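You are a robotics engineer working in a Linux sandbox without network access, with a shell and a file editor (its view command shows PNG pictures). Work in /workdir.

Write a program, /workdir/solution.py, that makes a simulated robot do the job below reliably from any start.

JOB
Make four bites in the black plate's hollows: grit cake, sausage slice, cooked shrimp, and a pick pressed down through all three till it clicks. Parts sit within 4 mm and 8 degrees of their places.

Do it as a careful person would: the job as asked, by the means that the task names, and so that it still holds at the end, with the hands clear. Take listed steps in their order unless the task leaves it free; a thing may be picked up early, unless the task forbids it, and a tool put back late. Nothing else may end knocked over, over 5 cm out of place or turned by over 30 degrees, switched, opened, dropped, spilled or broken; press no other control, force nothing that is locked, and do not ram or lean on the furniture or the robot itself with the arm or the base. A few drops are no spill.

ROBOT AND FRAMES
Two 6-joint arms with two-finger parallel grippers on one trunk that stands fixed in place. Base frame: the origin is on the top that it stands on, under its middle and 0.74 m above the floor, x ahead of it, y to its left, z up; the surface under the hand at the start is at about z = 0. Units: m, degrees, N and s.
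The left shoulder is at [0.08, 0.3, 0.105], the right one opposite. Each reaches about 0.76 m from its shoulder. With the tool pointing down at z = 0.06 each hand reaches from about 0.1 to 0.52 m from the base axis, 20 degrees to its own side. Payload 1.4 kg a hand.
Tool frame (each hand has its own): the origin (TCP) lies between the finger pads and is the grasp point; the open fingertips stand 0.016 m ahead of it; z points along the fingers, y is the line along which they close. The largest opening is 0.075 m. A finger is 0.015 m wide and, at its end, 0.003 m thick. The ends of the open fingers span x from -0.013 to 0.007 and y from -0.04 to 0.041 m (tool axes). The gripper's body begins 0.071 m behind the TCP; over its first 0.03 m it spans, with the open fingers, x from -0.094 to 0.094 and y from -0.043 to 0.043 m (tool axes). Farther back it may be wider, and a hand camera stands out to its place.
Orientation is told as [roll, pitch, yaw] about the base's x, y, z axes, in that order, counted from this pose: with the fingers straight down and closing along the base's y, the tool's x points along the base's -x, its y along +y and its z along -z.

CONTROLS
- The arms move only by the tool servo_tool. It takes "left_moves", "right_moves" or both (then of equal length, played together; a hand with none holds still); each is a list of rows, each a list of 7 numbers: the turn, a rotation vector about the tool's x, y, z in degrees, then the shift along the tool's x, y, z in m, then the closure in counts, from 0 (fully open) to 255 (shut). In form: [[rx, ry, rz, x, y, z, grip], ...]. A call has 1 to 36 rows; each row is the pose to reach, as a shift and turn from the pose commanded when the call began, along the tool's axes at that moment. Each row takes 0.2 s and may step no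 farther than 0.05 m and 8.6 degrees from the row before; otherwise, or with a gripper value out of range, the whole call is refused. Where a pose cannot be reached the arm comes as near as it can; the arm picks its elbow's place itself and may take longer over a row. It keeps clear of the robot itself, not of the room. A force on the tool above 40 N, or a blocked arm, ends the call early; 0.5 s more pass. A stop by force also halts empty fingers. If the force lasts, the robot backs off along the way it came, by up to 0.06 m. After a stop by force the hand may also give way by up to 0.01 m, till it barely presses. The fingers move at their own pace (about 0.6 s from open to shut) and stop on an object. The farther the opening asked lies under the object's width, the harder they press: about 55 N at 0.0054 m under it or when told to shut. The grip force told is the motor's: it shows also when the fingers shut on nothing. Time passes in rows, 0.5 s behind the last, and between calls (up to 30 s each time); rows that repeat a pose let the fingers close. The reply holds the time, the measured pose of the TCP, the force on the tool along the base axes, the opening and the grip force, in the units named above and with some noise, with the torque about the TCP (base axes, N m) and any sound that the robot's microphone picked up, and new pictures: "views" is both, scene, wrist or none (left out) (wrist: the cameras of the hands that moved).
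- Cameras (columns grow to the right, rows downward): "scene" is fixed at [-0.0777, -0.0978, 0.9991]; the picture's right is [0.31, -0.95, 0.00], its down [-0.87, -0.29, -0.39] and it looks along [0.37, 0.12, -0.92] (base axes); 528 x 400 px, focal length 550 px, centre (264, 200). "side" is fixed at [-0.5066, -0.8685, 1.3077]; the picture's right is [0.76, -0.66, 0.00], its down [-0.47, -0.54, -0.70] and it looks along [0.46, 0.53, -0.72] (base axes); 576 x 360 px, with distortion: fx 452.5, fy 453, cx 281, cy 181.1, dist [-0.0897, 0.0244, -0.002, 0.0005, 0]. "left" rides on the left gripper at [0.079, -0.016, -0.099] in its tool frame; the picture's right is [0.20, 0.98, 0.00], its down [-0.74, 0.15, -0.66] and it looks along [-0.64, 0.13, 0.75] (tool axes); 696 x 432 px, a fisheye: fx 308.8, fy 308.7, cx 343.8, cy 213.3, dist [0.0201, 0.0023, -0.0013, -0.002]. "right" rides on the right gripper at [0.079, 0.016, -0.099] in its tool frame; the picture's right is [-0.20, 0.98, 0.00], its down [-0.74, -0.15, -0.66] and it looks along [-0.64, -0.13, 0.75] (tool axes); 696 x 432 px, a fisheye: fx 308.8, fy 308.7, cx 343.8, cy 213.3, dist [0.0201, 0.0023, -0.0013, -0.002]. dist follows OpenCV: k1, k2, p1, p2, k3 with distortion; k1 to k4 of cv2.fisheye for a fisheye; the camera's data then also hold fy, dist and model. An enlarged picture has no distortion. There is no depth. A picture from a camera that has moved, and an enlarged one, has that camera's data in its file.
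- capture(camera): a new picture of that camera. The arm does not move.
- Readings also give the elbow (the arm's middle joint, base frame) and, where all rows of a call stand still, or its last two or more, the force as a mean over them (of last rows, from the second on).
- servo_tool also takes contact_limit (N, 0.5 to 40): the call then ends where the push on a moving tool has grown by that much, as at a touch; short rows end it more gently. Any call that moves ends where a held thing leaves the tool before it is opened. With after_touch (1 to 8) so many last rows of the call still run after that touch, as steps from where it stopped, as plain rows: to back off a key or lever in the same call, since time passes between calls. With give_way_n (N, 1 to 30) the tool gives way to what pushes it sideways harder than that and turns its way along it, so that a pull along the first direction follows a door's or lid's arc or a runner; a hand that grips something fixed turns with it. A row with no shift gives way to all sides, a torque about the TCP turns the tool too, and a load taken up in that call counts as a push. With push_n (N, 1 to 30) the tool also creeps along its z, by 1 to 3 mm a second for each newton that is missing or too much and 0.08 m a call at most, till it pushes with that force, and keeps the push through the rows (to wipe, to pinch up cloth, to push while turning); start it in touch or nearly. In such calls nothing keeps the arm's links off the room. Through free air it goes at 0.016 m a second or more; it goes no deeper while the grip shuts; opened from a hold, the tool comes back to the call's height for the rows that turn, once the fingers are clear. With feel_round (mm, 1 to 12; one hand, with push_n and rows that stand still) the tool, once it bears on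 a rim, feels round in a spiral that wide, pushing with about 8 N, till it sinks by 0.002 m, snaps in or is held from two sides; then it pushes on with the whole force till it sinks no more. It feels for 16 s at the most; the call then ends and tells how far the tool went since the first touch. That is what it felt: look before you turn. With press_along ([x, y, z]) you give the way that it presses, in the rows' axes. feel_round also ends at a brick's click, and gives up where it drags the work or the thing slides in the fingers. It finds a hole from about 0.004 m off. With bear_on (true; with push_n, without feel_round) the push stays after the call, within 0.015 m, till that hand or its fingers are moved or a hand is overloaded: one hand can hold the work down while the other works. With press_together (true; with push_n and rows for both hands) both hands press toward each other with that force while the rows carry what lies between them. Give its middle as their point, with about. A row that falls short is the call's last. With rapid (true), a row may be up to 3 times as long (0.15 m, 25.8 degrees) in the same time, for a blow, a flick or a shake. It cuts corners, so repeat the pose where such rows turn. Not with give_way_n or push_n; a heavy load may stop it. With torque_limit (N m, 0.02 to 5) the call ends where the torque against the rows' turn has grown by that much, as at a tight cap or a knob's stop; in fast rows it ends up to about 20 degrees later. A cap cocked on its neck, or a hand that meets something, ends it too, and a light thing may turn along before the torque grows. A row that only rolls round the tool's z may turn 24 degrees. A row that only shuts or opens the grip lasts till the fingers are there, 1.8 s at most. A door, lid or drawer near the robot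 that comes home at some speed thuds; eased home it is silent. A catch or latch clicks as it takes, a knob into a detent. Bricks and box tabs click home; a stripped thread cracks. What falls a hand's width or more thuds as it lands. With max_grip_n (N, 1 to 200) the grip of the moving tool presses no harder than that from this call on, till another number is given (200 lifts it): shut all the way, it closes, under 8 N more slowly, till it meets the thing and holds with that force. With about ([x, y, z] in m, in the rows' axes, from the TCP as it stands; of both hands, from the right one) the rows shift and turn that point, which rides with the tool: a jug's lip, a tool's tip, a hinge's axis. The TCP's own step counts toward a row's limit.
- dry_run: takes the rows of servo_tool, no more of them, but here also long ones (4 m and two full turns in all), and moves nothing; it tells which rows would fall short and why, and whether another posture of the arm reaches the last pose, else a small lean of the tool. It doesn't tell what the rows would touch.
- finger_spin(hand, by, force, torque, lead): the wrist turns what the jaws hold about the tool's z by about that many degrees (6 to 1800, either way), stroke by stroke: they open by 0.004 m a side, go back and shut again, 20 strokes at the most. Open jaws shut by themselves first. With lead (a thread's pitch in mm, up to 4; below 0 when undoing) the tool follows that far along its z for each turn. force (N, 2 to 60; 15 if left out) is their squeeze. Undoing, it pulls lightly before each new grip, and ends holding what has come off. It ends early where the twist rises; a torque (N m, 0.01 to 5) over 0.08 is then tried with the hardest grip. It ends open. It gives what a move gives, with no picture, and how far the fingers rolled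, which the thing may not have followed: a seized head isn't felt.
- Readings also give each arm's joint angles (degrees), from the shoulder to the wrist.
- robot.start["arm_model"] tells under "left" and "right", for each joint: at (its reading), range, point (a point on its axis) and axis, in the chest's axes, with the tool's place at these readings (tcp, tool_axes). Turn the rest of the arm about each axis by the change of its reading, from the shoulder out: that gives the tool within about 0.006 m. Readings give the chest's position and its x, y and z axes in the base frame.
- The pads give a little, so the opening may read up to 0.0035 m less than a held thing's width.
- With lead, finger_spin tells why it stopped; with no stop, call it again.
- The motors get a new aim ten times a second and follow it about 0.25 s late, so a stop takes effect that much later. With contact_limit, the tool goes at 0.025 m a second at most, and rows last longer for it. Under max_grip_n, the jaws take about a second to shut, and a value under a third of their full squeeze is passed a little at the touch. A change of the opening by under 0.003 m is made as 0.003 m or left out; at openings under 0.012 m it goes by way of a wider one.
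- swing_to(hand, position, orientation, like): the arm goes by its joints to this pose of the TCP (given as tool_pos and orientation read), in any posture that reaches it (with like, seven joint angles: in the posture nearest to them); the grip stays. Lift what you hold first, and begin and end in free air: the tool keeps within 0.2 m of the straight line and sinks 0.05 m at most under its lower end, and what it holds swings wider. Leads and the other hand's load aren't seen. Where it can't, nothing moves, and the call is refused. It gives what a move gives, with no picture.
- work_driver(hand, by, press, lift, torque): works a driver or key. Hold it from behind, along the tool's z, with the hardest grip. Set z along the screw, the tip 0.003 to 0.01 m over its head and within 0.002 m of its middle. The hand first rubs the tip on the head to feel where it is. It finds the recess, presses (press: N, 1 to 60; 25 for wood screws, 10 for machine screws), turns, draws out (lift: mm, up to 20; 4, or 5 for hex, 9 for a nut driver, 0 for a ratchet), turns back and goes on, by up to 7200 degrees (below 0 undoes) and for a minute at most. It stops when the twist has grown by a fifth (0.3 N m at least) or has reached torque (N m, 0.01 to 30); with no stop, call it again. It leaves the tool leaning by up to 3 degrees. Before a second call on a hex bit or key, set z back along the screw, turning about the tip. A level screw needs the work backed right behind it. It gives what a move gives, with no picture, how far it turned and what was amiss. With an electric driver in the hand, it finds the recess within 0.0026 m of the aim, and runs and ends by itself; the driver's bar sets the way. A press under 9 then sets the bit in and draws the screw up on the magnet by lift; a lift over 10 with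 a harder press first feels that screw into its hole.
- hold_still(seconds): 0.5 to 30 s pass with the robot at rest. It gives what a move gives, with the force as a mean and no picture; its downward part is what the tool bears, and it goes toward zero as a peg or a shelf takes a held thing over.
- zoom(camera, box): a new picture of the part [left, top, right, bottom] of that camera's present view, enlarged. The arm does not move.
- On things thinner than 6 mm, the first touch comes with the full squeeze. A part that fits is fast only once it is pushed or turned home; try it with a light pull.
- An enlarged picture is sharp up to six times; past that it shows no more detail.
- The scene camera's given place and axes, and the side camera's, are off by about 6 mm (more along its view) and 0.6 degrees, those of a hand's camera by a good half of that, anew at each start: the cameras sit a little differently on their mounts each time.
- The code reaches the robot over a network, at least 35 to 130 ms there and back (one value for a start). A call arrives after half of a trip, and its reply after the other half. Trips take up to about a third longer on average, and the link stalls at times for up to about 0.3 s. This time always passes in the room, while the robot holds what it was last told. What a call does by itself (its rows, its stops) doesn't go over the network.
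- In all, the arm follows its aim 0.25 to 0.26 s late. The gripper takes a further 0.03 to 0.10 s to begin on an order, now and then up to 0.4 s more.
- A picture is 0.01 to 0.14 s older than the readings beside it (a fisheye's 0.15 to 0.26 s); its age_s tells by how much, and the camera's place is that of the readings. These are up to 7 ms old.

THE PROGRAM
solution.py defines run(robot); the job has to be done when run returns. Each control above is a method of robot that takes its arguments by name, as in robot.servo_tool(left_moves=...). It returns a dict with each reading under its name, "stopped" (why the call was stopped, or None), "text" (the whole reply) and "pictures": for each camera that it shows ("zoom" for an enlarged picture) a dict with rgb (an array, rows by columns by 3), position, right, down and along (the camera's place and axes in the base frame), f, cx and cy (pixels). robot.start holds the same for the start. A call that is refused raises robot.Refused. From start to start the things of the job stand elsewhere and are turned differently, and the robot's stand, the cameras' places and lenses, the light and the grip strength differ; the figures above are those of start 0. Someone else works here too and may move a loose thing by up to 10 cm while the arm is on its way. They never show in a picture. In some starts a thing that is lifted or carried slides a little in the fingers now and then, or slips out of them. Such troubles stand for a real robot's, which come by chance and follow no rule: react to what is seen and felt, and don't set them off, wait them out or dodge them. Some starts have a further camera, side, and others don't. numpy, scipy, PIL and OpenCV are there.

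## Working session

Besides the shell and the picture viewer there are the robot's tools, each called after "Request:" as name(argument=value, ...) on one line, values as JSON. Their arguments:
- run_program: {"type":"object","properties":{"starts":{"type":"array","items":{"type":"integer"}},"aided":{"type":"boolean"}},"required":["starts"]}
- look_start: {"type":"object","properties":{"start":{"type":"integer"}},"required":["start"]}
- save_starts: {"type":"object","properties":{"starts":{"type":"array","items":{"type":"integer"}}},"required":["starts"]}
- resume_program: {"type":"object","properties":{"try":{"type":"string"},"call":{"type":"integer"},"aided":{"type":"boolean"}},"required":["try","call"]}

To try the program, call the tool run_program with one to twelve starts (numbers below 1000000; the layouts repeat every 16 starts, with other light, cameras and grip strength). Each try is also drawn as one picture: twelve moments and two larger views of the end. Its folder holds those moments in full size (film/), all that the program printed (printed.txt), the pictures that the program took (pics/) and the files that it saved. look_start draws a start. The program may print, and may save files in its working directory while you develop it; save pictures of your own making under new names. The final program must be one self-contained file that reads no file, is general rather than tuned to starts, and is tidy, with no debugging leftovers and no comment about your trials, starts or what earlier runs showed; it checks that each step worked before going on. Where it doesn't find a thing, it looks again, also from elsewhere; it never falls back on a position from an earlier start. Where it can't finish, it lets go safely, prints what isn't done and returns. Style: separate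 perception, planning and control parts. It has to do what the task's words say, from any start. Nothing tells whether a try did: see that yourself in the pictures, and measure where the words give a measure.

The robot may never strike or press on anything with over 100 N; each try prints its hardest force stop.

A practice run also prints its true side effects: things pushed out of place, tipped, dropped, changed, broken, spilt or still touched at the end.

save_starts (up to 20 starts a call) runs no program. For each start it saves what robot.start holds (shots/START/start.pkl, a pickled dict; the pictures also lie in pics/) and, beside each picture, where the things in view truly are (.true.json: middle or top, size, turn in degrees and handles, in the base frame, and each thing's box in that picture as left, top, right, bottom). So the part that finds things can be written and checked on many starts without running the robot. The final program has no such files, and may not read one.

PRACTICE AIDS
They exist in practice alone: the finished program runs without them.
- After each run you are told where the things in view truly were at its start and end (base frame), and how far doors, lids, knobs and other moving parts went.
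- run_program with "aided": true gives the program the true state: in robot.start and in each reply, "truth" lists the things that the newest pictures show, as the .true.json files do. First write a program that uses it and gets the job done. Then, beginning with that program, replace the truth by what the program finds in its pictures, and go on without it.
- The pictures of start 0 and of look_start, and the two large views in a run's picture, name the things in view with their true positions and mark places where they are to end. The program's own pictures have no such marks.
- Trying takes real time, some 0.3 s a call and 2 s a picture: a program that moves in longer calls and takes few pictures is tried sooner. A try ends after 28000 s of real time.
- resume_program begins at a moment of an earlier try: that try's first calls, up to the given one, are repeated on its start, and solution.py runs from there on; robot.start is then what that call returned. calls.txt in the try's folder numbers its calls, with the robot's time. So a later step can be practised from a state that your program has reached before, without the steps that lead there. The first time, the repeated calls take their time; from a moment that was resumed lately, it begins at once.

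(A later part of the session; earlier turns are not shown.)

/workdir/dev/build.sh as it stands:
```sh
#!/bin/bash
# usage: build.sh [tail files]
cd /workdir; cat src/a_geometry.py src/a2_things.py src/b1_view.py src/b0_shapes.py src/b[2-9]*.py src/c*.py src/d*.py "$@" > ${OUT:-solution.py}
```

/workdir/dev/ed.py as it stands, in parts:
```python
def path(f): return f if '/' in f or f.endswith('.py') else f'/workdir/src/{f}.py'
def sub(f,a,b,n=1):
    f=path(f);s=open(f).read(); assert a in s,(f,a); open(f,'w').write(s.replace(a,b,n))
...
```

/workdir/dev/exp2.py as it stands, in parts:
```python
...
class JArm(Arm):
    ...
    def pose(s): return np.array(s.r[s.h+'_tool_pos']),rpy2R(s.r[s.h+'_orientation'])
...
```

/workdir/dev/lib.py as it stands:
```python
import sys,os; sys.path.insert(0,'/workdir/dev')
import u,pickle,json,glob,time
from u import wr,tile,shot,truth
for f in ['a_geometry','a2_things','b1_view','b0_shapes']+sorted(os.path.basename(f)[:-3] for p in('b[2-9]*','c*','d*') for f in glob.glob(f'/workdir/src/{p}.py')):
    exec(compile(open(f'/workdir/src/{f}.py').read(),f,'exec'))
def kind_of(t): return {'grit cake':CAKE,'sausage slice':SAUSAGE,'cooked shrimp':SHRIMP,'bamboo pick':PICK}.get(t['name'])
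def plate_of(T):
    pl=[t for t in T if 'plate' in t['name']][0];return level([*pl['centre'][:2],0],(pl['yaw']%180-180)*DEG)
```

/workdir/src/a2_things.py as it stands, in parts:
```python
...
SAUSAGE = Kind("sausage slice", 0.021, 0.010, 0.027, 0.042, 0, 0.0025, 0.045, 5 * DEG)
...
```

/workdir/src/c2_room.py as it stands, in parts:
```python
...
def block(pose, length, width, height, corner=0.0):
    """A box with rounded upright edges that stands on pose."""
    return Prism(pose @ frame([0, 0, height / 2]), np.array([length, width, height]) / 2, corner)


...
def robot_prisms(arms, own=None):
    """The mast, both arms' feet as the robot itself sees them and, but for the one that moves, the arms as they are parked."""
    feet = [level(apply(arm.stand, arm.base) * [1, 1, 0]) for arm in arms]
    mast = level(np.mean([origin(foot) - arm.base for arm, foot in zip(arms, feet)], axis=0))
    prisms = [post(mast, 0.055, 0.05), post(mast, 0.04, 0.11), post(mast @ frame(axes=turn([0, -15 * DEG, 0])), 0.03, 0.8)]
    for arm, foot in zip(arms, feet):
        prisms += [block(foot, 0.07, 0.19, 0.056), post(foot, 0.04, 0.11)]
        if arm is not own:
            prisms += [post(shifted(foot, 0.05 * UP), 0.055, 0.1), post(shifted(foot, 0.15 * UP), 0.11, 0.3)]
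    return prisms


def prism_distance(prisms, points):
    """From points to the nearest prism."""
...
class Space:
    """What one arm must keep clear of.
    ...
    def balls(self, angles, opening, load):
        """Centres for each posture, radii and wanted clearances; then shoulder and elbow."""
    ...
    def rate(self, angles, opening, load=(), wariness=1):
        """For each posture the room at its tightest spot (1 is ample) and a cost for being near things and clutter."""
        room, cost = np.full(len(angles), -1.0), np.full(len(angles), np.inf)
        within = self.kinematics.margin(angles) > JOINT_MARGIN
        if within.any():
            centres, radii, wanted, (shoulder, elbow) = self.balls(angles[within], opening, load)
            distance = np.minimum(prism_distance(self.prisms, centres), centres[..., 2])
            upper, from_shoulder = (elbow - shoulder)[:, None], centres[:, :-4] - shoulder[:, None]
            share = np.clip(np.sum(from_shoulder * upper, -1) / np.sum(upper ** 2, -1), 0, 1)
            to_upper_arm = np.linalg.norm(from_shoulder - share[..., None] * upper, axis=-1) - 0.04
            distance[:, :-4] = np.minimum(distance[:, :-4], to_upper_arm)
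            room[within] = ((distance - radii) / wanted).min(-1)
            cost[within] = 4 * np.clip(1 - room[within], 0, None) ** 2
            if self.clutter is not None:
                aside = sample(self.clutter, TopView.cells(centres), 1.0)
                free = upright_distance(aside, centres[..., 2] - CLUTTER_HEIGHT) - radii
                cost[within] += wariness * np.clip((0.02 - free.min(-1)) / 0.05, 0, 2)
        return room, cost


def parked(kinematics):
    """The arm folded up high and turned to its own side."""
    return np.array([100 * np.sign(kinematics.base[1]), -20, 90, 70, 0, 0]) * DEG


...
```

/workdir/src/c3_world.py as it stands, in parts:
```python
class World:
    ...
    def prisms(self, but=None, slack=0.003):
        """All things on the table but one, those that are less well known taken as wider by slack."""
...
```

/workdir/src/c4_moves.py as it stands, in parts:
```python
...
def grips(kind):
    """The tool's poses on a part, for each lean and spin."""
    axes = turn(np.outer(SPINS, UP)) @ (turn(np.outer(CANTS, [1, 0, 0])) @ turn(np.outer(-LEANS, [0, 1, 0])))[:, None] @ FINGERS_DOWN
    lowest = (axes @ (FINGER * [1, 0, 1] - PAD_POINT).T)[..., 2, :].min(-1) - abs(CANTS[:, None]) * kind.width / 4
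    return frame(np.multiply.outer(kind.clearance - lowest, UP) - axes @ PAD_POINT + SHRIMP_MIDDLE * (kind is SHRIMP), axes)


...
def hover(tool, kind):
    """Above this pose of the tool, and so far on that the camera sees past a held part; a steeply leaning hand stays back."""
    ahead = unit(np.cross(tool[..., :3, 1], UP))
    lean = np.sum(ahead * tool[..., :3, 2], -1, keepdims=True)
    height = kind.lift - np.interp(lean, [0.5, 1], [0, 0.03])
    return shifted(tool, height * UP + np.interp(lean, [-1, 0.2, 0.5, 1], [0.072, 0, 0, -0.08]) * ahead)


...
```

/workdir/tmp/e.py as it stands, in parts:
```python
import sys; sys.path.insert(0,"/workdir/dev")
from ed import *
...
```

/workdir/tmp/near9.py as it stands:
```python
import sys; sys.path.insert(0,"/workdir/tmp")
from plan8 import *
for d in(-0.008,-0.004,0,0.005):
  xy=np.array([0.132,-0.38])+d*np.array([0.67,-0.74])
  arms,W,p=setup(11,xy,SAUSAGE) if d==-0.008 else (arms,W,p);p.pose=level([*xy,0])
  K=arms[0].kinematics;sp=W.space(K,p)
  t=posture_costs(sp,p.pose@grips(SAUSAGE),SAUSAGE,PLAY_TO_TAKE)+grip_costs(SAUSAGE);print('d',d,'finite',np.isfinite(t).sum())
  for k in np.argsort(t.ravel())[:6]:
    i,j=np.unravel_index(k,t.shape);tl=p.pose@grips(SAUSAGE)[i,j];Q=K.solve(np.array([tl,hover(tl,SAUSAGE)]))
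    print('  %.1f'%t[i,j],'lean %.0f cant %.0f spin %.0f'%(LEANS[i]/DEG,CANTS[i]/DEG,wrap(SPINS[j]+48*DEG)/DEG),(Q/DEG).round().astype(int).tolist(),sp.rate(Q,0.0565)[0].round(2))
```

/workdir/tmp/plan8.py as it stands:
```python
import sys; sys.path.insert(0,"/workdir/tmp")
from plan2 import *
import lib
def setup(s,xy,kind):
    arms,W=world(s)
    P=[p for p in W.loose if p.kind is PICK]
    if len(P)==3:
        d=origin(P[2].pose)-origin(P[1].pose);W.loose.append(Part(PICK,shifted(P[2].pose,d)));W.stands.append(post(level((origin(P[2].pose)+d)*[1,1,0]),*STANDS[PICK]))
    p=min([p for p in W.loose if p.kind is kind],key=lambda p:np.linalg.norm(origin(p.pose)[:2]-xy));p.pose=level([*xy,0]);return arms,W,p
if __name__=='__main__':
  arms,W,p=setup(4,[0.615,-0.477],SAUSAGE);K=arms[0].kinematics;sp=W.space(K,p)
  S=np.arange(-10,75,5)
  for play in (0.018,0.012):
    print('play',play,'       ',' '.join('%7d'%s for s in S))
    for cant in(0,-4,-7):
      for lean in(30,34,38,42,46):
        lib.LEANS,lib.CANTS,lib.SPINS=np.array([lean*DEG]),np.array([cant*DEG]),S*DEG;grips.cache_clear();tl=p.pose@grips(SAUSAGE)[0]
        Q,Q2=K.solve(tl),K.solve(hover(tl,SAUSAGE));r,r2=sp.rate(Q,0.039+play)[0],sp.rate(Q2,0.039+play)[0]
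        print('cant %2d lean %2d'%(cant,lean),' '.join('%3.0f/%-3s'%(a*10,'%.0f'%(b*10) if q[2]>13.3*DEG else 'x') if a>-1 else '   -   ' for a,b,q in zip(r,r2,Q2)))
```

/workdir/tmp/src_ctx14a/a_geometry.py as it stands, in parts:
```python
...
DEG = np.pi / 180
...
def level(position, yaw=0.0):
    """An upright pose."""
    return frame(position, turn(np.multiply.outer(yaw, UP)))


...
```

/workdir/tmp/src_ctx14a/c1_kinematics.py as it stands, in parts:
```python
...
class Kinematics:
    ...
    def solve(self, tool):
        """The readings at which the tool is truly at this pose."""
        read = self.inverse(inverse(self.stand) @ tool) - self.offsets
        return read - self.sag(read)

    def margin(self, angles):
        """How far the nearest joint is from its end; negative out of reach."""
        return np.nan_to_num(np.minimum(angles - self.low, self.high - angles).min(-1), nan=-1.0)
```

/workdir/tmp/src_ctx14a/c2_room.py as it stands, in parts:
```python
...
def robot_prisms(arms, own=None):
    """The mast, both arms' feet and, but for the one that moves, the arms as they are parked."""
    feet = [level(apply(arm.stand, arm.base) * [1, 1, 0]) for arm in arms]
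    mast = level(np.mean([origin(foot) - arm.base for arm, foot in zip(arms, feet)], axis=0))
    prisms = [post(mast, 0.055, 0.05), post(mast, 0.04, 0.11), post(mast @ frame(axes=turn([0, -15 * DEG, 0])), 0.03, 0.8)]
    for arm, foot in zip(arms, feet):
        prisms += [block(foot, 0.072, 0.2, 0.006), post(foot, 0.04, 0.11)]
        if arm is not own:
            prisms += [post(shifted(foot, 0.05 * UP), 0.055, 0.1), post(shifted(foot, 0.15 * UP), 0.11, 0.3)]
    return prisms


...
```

View /workdir/runs/063_start11/pics/000_side.png

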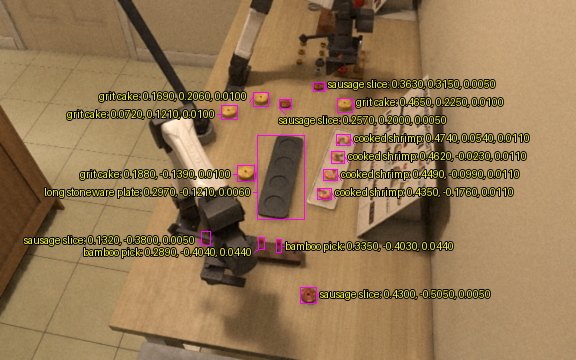

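View /workdir/runs/063_start11/pics/000_scene.png

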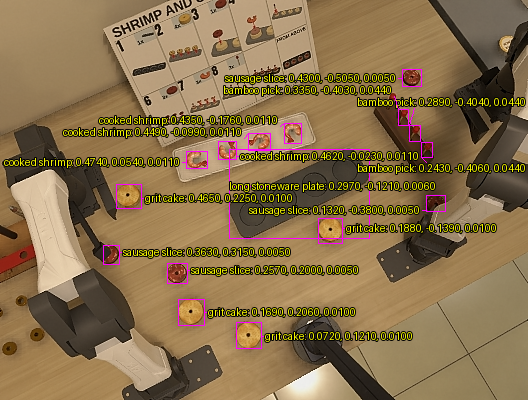

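View /workdir/runs/063_start11/pics/000_right.png

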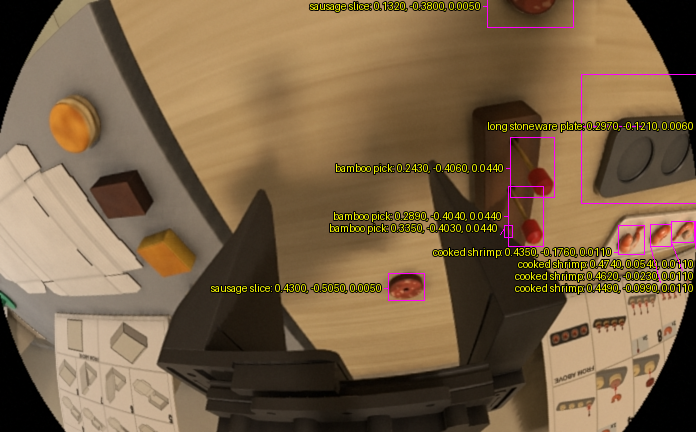

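```bash
cd /workdir && cat tmp/keep5.py | head -50; cat > tmp/near11.py <<'E'
import sys; sys.path.insert(0,"/workdir/tmp")
from plan8 import *
xy=np.array([0.132,-0.38])
arms,W,p=setup(11,xy,SAUSAGE)
K=arms[0].kinematics
things=Space(K,W.prisms(p))
foot=level([0.06,-0.3,0])
def parts(Q):
    ce,ra,wa,(sh,el)=things.balls(Q[None],0.0565,())
    th=(prism_distance(things.prisms,ce)-ra)[0];tb=ce[0,:,2]-ra
    ft=(prism_distance([block(foot,0.066,0.18,0.055)],ce)-ra)[0]
    up=(el-sh)[0];fs=ce[0]-sh[0];share=np.clip(fs@up/(up@up),0,1);d=np.linalg.norm(fs-share[:,None]*up,axis=1)-0.04-ra;d[-4:]=1
    return th.min(),ft.min(),d.min(),(tb/wa).min()
out=[]
for cant in(-8,-4,0,4,8):
  for lean in(-41,-35,-28,-20,-10):
    for s in range(-45,110,5):
        lib.LEANS,lib.CANTS,lib.SPINS=np.array([lean*DEG]),np.array([cant*DEG]),np.array([(s-48)*DEG]);grips.cache_clear();tl=p.pose@grips(SAUSAGE)[0,0]
        Q=K.solve(np.array([tl,hover(tl,SAUSAGE)]))
        if np.isnan(Q).any(): continue
        a=np.minimum(parts(Q[0]),parts(Q[1]))
        out.append((min(a[:3]),cant,lean,s,a,K.margin(Q)/DEG))
out.sort(key=lambda o:-o[0])
for o in out[:30]: print('cant %d lean %d spin %d'%o[1:4],'things %.0f foot %.0f upper %.0f'%tuple(o[4][:3]*1e3),'table room %.2f'%o[4][3],o[5].round())
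E
python tmp/near11.py
```

```text
import sys; sys.path.insert(0,"/workdir/tmp")
from keep4 import *
def parts2(p,k,off):
    tool,sh,al,across,nr,out=G[k];P=C[k].copy();sh=sh-K.base;r=RAD.copy()
    P[:,-1]=apply(tool,np.array([[0.088,p[0],-0.108]]))[:,0]-K.base;r[-1]=p[1]
    ua=segdist(P,sh+off*p[5]*across,sh+0.264*al+off*(p[6]*nr+p[5]*across))-p[2]-r
    box=np.linalg.norm(np.maximum(abs(P)-[0.036,p[7],p[3]],0),axis=-1)-p[4]-r
    return np.concatenate([ua,box],1)
def rs2(p,T,off):
    d0,d1=[-T*np.log(np.exp(-parts2(p,k,off)/T).sum(1)+1e-200) for k in(0,1)]
    return d0/np.maximum((d1-d0)/0.003,0.1)
for off in(0,1):
    p0=np.array([.016,.02,.035,.06,.0,0,0,.1]);p=p0
    for T in(.003,.0005): p=least_squares(lambda p:np.r_[rs2(p,T,off),0.05*(p-p0)],p,max_nfev=40,loss='soft_l1',f_scale=0.003).x
    r=rs2(p,3e-4,off);d=parts2(p,0,off).min(1);print(off,np.sqrt(np.mean(r**2)).round(4),'clearance rms',d.std().round(4),p.round(3))
    for lean in range(-50,51,10):
        sel=np.where((M[:,0]==0)&(M[:,1]==lean))[0];sel=sel[np.argsort(M[sel,2])]
        print(lean,' '.join('%d:%d=%.0f'%(round(M[i,2]),parts2(p,0,off)[i].argmin(),d[i]*1e3) for i in sel[::2]))
[([0.544, -0.097], np.float64(0.94)), ([0.538, -0.098], np.float64(0.96)), ([0.544, -0.099], np.float64(0.91))]
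cant -4 lean -41 spin 95 things 7 foot 11 upper 10 table room -0.21 [26. 10.]
cant -8 lean -28 spin 85 things 7 foot 15 upper 7 table room -0.27 [27. 14.]
cant -4 lean -41 spin 100 things 15 foot 10 upper 7 table room -0.21 [27. 11.]
cant 0 lean -41 spin 100 things 12 foot 10 upper 6 table room -0.09 [27. 10.]
cant -4 lean -35 spin 90 things 6 foot 13 upper 10 table room 0.23 [27. 12.]
cant 8 lean -41 spin 100 things 8 foot 10 upper 6 table room -0.38 [24.  8.]
cant 4 lean -35 spin -20 things 6 foot 6 upper 12 table room 0.23 [18.  4.]
cant 4 lean -41 spin 100 things 9 foot 10 upper 6 table room -0.21 [25.  9.]
cant 8 lean -35 spin -20 things 10 foot 6 upper 7 table room -0.33 [18.  4.]
cant 0 lean -28 spin -20 things 7 foot 6 upper 12 table room 0.71 [21.  9.]
cant -8 lean -41 spin -30 things 7 foot 6 upper 39 table room -0.39 [14. -0.]
cant -4 lean -20 spin -20 things 7 foot 6 upper 12 table room 0.47 [24. 13.]
cant -8 lean -20 spin -25 things 10 foot 6 upper 24 table room -0.22 [23. 12.]
cant -8 lean -35 spin -30 things 6 foot 5 upper 37 table room -0.33 [17.  3.]
cant 4 lean -28 spin -20 things 10 foot 5 upper 6 table room 0.42 [21.  9.]
cant -8 lean -28 spin -30 things 8 foot 5 upper 34 table room -0.27 [20.  8.]
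cant -8 lean -35 spin 95 things 16 foot 11 upper 5 table room -0.33 [26. 13.]
cant -4 lean -28 spin -25 things 8 foot 5 upper 22 table room 0.42 [21.  8.]
cant -8 lean -10 spin -25 things 7 foot 5 upper 18 table room -0.19 [27. 16.]
cant 0 lean -35 spin 95 things 6 foot 11 upper 5 table room 0.36 [27. 12.]
cant -8 lean -20 spin -30 things 13 foot 5 upper 30 table room -0.22 [23. 12.]
cant -8 lean -41 spin -35 things 11 foot 5 upper 42 table room -0.39 [15.  0.]
cant -8 lean -35 spin -35 things 14 foot 5 upper 41 table room -0.33 [17.  4.]
cant 0 lean -35 spin -25 things 6 foot 5 upper 20 table room 0.36 [18.  5.]
cant 4 lean -41 spin -25 things 7 foot 5 upper 18 table room -0.21 [16.  1.]
cant -4 lean -41 spin -30 things 9 foot 5 upper 32 table room -0.21 [15.  1.]
cant -8 lean -28 spin -35 things 14 foot 5 upper 38 table room -0.27 [20.  8.]
cant -4 lean -35 spin 95 things 11 foot 11 upper 5 table room 0.23 [27. 12.]
cant -4 lean -20 spin -25 things 13 foot 5 upper 17 table room 0.47 [24. 13.]
cant 0 lean -20 spin -20 things 11 foot 5 upper 5 table room 0.98 [25. 13.]
```

```bash
cd /workdir && cat dev/ed.py && python - <<'E'
import sys; sys.path.insert(0,"/workdir/dev")
from ed import *
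sub('c2_room','block(foot, 0.07, 0.19, 0.056)','block(foot, 0.06, 0.172, 0.052)')
sub('c2_room','axis=-1) - 0.04\n','axis=-1) - 0.037\n')
sub('c2_room','''"""The mast, both arms' feet as the robot itself sees them and, but for the one that moves, the arms as they are parked."""''','''"""The mast, both arms' feet and, but for the one that moves, the arms as they are parked."""''')
E
python tmp/near9.py; cat tmp/plan7.py
```

```text
def path(f): return f if '/' in f or f.endswith('.py') else f'/workdir/src/{f}.py'
def sub(f,a,b,n=1):
    f=path(f);s=open(f).read(); assert a in s,(f,a); open(f,'w').write(s.replace(a,b,n))
def between(f,a,b,new):
    f=path(f);s=open(f).read();i=s.index(a);j=s.index(b,i) if b else len(s);open(f,'w').write(s[:i]+new+s[j:])
[([0.544, -0.097], np.float64(0.94)), ([0.538, -0.098], np.float64(0.96)), ([0.544, -0.099], np.float64(0.91))]
d -0.008 finite 3
  3.2 lean -28 cant 0 spin -22 [[-60, 7, 120, 80, 4, -10], [-61, 10, 106, 93, 3, -8]] [0.31 1.26]
  4.4 lean -35 cant 0 spin -27 [[-63, 15, 117, 83, 6, -10], [-65, 17, 101, 96, 5, -9]] [0.24 1.54]
  4.6 lean -35 cant 0 spin 93 [[8, 1, 133, 76, -20, 32], [16, 3, 119, 91, -16, 25]] [0.22 0.75]
  inf lean 44 cant 6 spin 8 [[-114, -71, 149, 92, 43, 69], [-169, -48, 141, 120, 30, 136]] [-1.53 -1.  ]
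  inf lean 44 cant 6 spin 13 [[-115, -65, 149, 92, 44, 76], [-158, -46, 140, 116, 33, 130]] [-1.41 -1.  ]
  inf lean 44 cant 6 spin 18 [[-115, -59, 148, 91, 44, 82], [-150, -44, 140, 113, 34, 127]] [-1.16 -1.  ]
d -0.004 finite 11
  2.2 lean -28 cant 0 spin -27 [[-62, 8, 120, 80, 5, -12], [-64, 10, 105, 93, 4, -10]] [0.53 1.47]
  2.4 lean -20 cant 0 spin -27 [[-61, -1, 124, 77, 4, -14], [-62, 1, 111, 88, 3, -12]] [0.36 1.22]
  2.4 lean 0 cant 0 spin 53 [[-32, -28, 136, 72, -1, 37], [-29, -28, 125, 83, -1, 34]] [0.31 0.64]
  2.8 lean -28 cant 0 spin -32 [[-65, 7, 121, 80, 6, -14], [-67, 9, 106, 92, 5, -12]] [0.38 1.56]
  2.8 lean -20 cant 0 spin -22 [[-58, -1, 124, 77, 3, -11], [-60, 1, 110, 88, 3, -10]] [0.27 1.1 ]
  2.9 lean -28 cant 0 spin -22 [[-59, 8, 119, 80, 4, -10], [-61, 11, 105, 93, 4, -9]] [0.36 1.26]
d 0 finite 18
  1.4 lean -20 cant 0 spin -27 [[-60, 0, 123, 77, 4, -14], [-62, 1, 110, 88, 4, -12]] [0.57 1.33]
  1.8 lean -28 cant 0 spin -32 [[-64, 8, 120, 80, 7, -14], [-67, 10, 105, 92, 5, -12]] [0.64 1.66]
  2.0 lean -10 cant 0 spin -27 [[-58, -12, 129, 73, 2, -17], [-60, -11, 117, 84, 2, -15]] [0.34 0.96]
  2.0 lean -20 cant 0 spin -32 [[-63, -1, 124, 76, 5, -16], [-65, 1, 111, 88, 4, -14]] [0.43 1.45]
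  2.1 lean -28 cant 0 spin -27 [[-62, 8, 119, 80, 5, -12], [-64, 11, 104, 93, 5, -10]] [0.55 1.54]
  2.2 lean -20 cant 0 spin -22 [[-58, 0, 123, 77, 3, -12], [-59, 2, 110, 88, 3, -10]] [0.38 1.21]
d 0.005 finite 29
  0.9 lean -20 cant 0 spin -32 [[-62, 0, 123, 76, 5, -17], [-65, 2, 110, 88, 4, -15]] [0.76 1.58]
  1.0 lean -20 cant 0 spin -27 [[-60, 1, 122, 77, 4, -14], [-62, 2, 109, 88, 4, -13]] [0.71 1.44]
  1.4 lean -10 cant 0 spin -27 [[-58, -11, 128, 73, 2, -17], [-59, -10, 116, 84, 2, -15]] [0.46 1.09]
  1.4 lean -20 cant 0 spin -37 [[-65, -1, 124, 76, 6, -19], [-67, 1, 110, 88, 5, -17]] [0.57 1.71]
  1.6 lean 7 cant 0 spin 48 [[-40, -32, 137, 70, 4, 40], [-39, -33, 127, 81, 4, 38]] [0.45 0.71]
  1.6 lean -28 cant 0 spin -37 [[-67, 8, 119, 79, 8, -17], [-69, 10, 105, 92, 7, -14]] [0.71 1.88]
import sys; sys.path.insert(0,"/workdir/tmp")
from plan2 import *
for s in map(int,sys.argv[1:]):
    arms,W=world(s)
    P=[p for p in W.loose if p.kind is PICK]
    if len(P)==3:
        d=origin(P[2].pose)-origin(P[1].pose);W.loose.append(Part(PICK,shifted(P[2].pose,d)));W.stands.append(post(level((origin(P[2].pose)+d)*[1,1,0]),*STANDS[PICK]))
    for p in W.loose:
        t0=time.time()
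        c=[(posture_costs(W.space(a.kinematics,p),p.pose@grips(p.kind),p.kind,PLAY_TO_TAKE)+grip_costs(p.kind)) for a in arms];i=np.argmin([x.min() for x in c]);K=arms[i].kinematics
        if c[i].min()>1.2:
            print(s,p.kind.name[:4],origin(p.pose)[:2],arms[i].name,'n',np.isfinite(c[i]).sum(),'t %.2f'%(time.time()-t0))
            for j in np.argsort(c[i].ravel())[:int(min(np.isfinite(c[i]).sum(),30 if s==11 else 4))]:
                a,b=np.unravel_index(j,c[i].shape);tl=p.pose@grips(p.kind)[a,b];Q=K.solve(np.array([tl,hover(tl,p.kind)]))
                print('    %.1f'%c[i][a,b],round(LEANS[a]/DEG),round(CANTS[a]/DEG),round(SPINS[b]/DEG),(Q/DEG).round().tolist(),W.space(K,p).rate(Q,p.kind.width+PLAY_TO_TAKE)[0].round(2))
```

```bash
cd /workdir && (python tmp/plan7.py 0 1 2 3 4 5 6 7 > tmp/o1.txt & python tmp/plan7.py 8 9 10 12 13 14 15 > tmp/o2.txt; wait); grep -v "^\[" tmp/o1.txt tmp/o2.txt -h | awk '/^[0-9]/{print;n=0;next} n++<2' | cut -c1-150; cat dev/trace.py dev/log.py
```

```text
4 saus [ 0.615 -0.477] right n 1 t 0.04
    5.5 44 -6 0 [[-26.0, 60.0, 29.0, 67.0, 39.0, 64.0], [-29.0, 58.0, 26.0, 75.0, 40.0, 68.0]] [0.49 1.41]
5 saus [ 0.543 -0.212] right n 67 t 0.09
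    1.9 -20 0 60 [[-2.0, 50.0, 49.0, 79.0, 20.0, -96.0], [-5.0, 49.0, 41.0, 89.0, 20.0, -92.0]] [0.51 2.08]
    1.9 -20 0 65 [[-2.0, 53.0, 43.0, 83.0, 20.0, -90.0], [-5.0, 54.0, 32.0, 95.0, 20.0, -86.0]] [0.56 1.62]
9 saus [0.602 0.391] left n 22 t 0.05
    2.0 -28 0 90 [[22.0, 60.0, 34.0, 78.0, -27.0, 106.0], [26.0, 57.0, 29.0, 89.0, -28.0, 101.0]] [0.71 2.44]
    2.3 -28 0 95 [[21.0, 55.0, 43.0, 71.0, -26.0, 112.0], [26.0, 51.0, 41.0, 80.0, -27.0, 107.0]] [0.71 2.48]
10 grit [0.608 0.382] left n 56 t 0.07
    1.6 -20 0 190 [[18.0, 63.0, 24.0, 87.0, -19.0, 110.0], [22.0, 62.0, 15.0, 97.0, -19.0, 106.0]] [0.86 2.1 ]
    1.7 -28 0 190 [[21.0, 59.0, 34.0, 78.0, -27.0, 108.0], [25.0, 56.0, 29.0, 88.0, -27.0, 104.0]] [1.09 2.89]
12 saus [ 0.528 -0.187] right n 44 t 0.08
    1.4 22 0 70 [[12.0, 39.0, 63.0, 58.0, 8.0, 20.0], [12.0, 38.0, 55.0, 67.0, 8.0, 20.0]] [0.49 1.43]
    1.5 15 0 85 [[13.0, 47.0, 48.0, 73.0, 9.0, 35.0], [13.0, 47.0, 37.0, 83.0, 9.0, 35.0]] [0.44 0.83]
12 grit [0.601 0.357] left n 65 t 0.05
    1.5 -20 0 295 [[16.0, 57.0, 34.0, 81.0, -19.0, 111.0], [20.0, 54.0, 29.0, 90.0, -19.0, 107.0]] [0.78 2.07]
    1.8 40 0 115 [[14.0, 55.0, 36.0, 71.0, -37.0, -62.0], [16.0, 53.0, 31.0, 80.0, -37.0, -65.0]] [0.98 2.35]
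15 saus [0.563 0.392] left n 95 t 0.06
    1.5 -20 0 285 [[22.0, 53.0, 43.0, 80.0, -20.0, 100.0], [25.0, 52.0, 35.0, 91.0, -20.0, 96.0]] [0.61 1.31]
    1.6 -20 0 280 [[22.0, 57.0, 36.0, 85.0, -20.0, 95.0], [25.0, 58.0, 24.0, 98.0, -20.0, 91.0]] [0.71 1.31]


# ---- dev trace
import sys
_KN={'grit cake':CAKE,'sausage slice':SAUSAGE,'cooked shrimp':SHRIMP,'bamboo pick':PICK}
_U=np.array([1e3,1e3,1e3,1/DEG,1/DEG,1/DEG]);_G={}
def _f(x,n=1): return '['+' '.join('%.*f'%(n,v) for v in np.ravel(x))+']'
def P(*a):
    open('trace.txt','a').write('%d %.0f '%(_G['r'].n,_G['r'].clock)+' '.join(map(str,a))+'\n')
def _keep(tag,view,**k):
    LOG.append(dict(tag=tag,n=_G['r'].n,pose=view.pose,hidden=np.packbits(view.hidden),truth=_G['r'].truth,**k))
def _wrapf(name,after):
    f=globals()[name]
    def g(*a,**k):
        r=f(*a,**k);after(r,*a,**k);return r
    globals()[name]=g
def _wrapm(cls,name,after=None,before=None):
    f=getattr(cls,name)
    def g(*a,**k):
        if before: before(*a,**k)
        r=f(*a,**k)
        if after: after(r,*a,**k)
        return r
    setattr(cls,name,g)
def _true(kind,pose):
    """truth of the nearest such part relative to the true plate, in my plate frame; and mine"""
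    T=_G['r'].truth;W=_G['job'].world
    if not T or W.plate is None: return ''
    for t in T:
        if 'plate' in t['name']: _G['plate']=level([*t['centre'][:2],0],(t['yaw']%180-180)*DEG)
    C=[t for t in T if _KN.get(t['name']) is kind]
    if not C or 'plate' not in _G: return ''
    mine=inverse(W.plate)@pose;loc=[apply(inverse(_G['plate']),[*t['centre'][:2],t['foot_top_z'][0]]) for t in C];i=np.argmin([np.linalg.norm(l-origin(mine)) for l in loc])
    return 'vs true %s tilt %s'%(_f((origin(mine)-loc[i])*1e3),C[i].get('tilt'))+(' yaw %.0f'%(wrap(heading(mine)-C[i]['yaw']*DEG+heading(_G['plate']))/DEG) if kind is SHRIMP else '')
def _mp(r,view,part,reach,*a,**k):
    if reach==0.008 and r.score<0.6: return
    P('  measure',part.kind.name[:4],_f(origin(r.pose),3),'d',_f((difference(r.pose,part.pose)*_U)[[0,1,2,5]]),'sup %.2f'%r.score,'cand %.2f'%part.score,_true(r.kind,r.pose));_keep('part',view,kind=part.kind.name,prior=part.pose,reach=reach,result=r.pose,score=r.score)
def _mh(r,view,part,tool,opening):
    P('  held',part.kind.name[:4],'d(tool)',_f(difference(inverse(tool)@r.pose,inverse(tool)@part.pose)*_U),'sup %.2f'%r.score,'tilt %.1f'%(tilt(r.pose)/DEG),'grip %.1f'%max(a.squeeze for a in _G['job'].arms),_true(r.kind,r.pose));_keep('held',view,kind=part.kind.name,prior=part.pose,tool=tool,opening=opening,result=r.pose,score=r.score)
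def _ml(r,view,plate):
    P('  plate d',_f(difference(r.pose,plate)*_U),'sup %.2f'%r.support);_keep('plate',view,prior=plate,result=r.pose)
_wrapf('measure_part',_mp);_wrapf('measure_held',_mh);_wrapf('measure_plate',_ml)
_wrapf('calibrate',lambda r,s,K,m,p,l:P('calib',_f(r[2]),'plate d',_f(difference(r[1],p)*_U),'off',_f(K.offsets/DEG)))
_wrapm(Arm,'settle',lambda r,a,*b,**k:P('  settle',_f(r*_U),'calls',_G['r'].n-_G['n0']),lambda *a,**k:_G.update(n0=_G['r'].n))
def _fo(r,a,*b,**k):
    if _G.get('settling') and len(b[0]): _G['hist'].append((_f((a.aim-a.angles)/DEG,2),_f((b[0][-1]-a.angles)/DEG,2),_f(a.way,0),_f(_G['r'].last[a.name+'_ft_force'])))
_wrapm(Arm,'follow',_fo)
def _se(r,a,*b,**k):
    _G['settling']=False
    if len(_G['hist'])>6:
        P('     angles',_f(a.angles/DEG,0))
        for h in _G['hist']: P('     aim-read %s goal-read %s way %s F %s'%h)
_wrapm(Arm,'settle',_se,lambda *a,**k:_G.update(settling=True,hist=[]))
_wrapm(Arm,'first_barred',lambda r,a,q:r is None or P('  BARRED',a.name,r,'of',len(q),_f(q[r]/DEG,0),'%.3f'%a.opening))
_wrapm(Arm,'snapshot',lambda r,a:a.calibrated or LOG.append(dict(tag='cal',n=_G['r'].n,arm=a.name,angles=r.angles,opening=r.opening,mount=a.mount,plate=_G['job'].world.plate)))
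_wrapm(Arm,'slide',lambda r,a,t,*s:s and P('  slide',_f(difference(a.tool,t)*_U)))
_wrapm(Arm,'close',lambda r,a,f,*b:P('  shut %.4f %.1f N asked %.4f'%(a.opening,a.squeeze,f),'stop' if a.aim is None else ''))
_wrapm(Arm,'take_aim',lambda r,a:origin(a.tool)[2]<0.1 and P('  take aim',_f(difference(a.tool,_G['t0'])*_U)),lambda a:_G.update(t0=a.tool))
_wrapm(Arm,'press',lambda r,a,t,f:P('  press',r,_f(difference(a.tool,t)*_U),'calls',_G['r'].n-_G['n0']),lambda a,t,f:(_G.update(n0=_G['r'].n),P('  before press',_f(difference(a.tool,t)*_U))))
_wrapm(Job,'choose',lambda m,*a:P('MOVE',m.part.kind.name,m.arm.name,_f(origin(m.part.pose),3),'->',m.hollow if m.spot is None else _f(origin(m.spot),3),'cost %.1f lean %.0f'%(m.cost,np.arccos(np.clip(-m.grip[2,2],-1,1))/DEG*np.sign(m.grip[2,0]+1e-9))))
def _sv(r,j):
    W=j.world;P('survey plate',_f(origin(W.plate),3),'%.1f'%(heading(W.plate)/DEG),'card',_f(origin(W.card),3),[sum(p.kind is k for p in W.loose) for k in KINDS],'spots',len(W.spots))
    cv2.imwrite('clutter%d.png'%_G['r'].n,np.uint8(np.clip(128+W.clutter*2000,0,255)).T[::-1,::-1])
_wrapm(Job,'survey',_sv)
def _acc(r,w,part,h):
    p=inverse(w.site(h))@part.pose
    P('PLACED' if r else 'LEFT LOOSE',part.kind.name,h,_f(origin(p)*1e3),'%.1f'%((heading(p)-SHRIMP_TURN)/DEG) if part.kind is SHRIMP else '')
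_wrapm(World,'accept',_acc)
def _gc(j):
    if j.move: P('  get clear holding',j.move.part.kind.name,'opening %.4f'%j.move.arm.opening,'tool',_f(origin(j.move.arm.tool),3))
_wrapm(Job,'get_clear',None,_gc)
def _tr(r,j):
    for t in _G['r'].truth or []:
        if t['name'] in _KN and (t.get('tilt') or 0)>3: P('  TILTED',t['name'],_f(t['centre'],3),'foot/top',_f(t['foot_top_z'],3),'tilt',t.get('tilt'))
    P('  bites',[len(b) for b in j.world.bites],'strays',[(p.kind.name,_f(origin(p.pose),3)) for p in j.world.strays()])
_wrapm(Job,'survey',_tr)
_wrapm(Job,'__init__',lambda r,j,robot:(_G.update(job=j),LOG.append(dict(tag='start',n=0,start={k:v for k,v in robot.start.items() if k!='pictures'}))))
_si=Setback.__init__
def _sb(s,m): _si(s,m);_G['settling']=False;sys._getframe(2).f_code.co_name=='set_fingers' or P(type(s).__name__.upper(),m.replace('\n',' ')[:200])
Setback.__init__=_sb
_run=run
def run(robot):
    _G['r']=r=Spy(robot);t0=time.time()
    try: _run(r)
    except Exception: traceback.print_exc();P(traceback.format_exc())
    finally: save();print('calls',r.n,'clock',r.clock,'real %.0f cpu %.0f'%(time.time()-t0,time.process_time()))
MOST_SETBACKS=8


# ---- dev
import pickle, time, os, traceback
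np.set_printoptions(suppress=True, linewidth=200, precision=3)
LOG = []
class Spy:
    def __init__(s, robot):
        s.r = robot; s.start = robot.start; s.Refused = robot.Refused; s.clock = 0; s.truth = robot.start.get('truth'); s.n = 0; s.last = robot.start
    def __getattr__(s, name):
        f = getattr(s.r, name)
        def call(**k):
            r = f(**k); s.n += 1; s.clock = r.get('clock', s.clock); s.last = r
            if r.get('truth'): s.truth = r['truth']
            x = [x for x in r['text'].split('\n') if not x.startswith(('left_', 'right_', 'chest', 'clock', 'taken')) and 'joints allow' not in x and 'times;' not in x and 'stops so far' not in x and not x.startswith('stopped in')]
            if (x and x != ['heard: snap'] or r['stopped']) and name != 'dry_run': print('  !!', s.n, s.clock, name, str(x)[:150], str(r['stopped'])[:60])
            return r
        return call
def save(): pickle.dump(LOG, open('log.pkl', 'wb'))
```

```bash
cd /workdir && dev/build.sh dev/log.py dev/trace.py && python -c "import solution"
```

```text
(no output)
```

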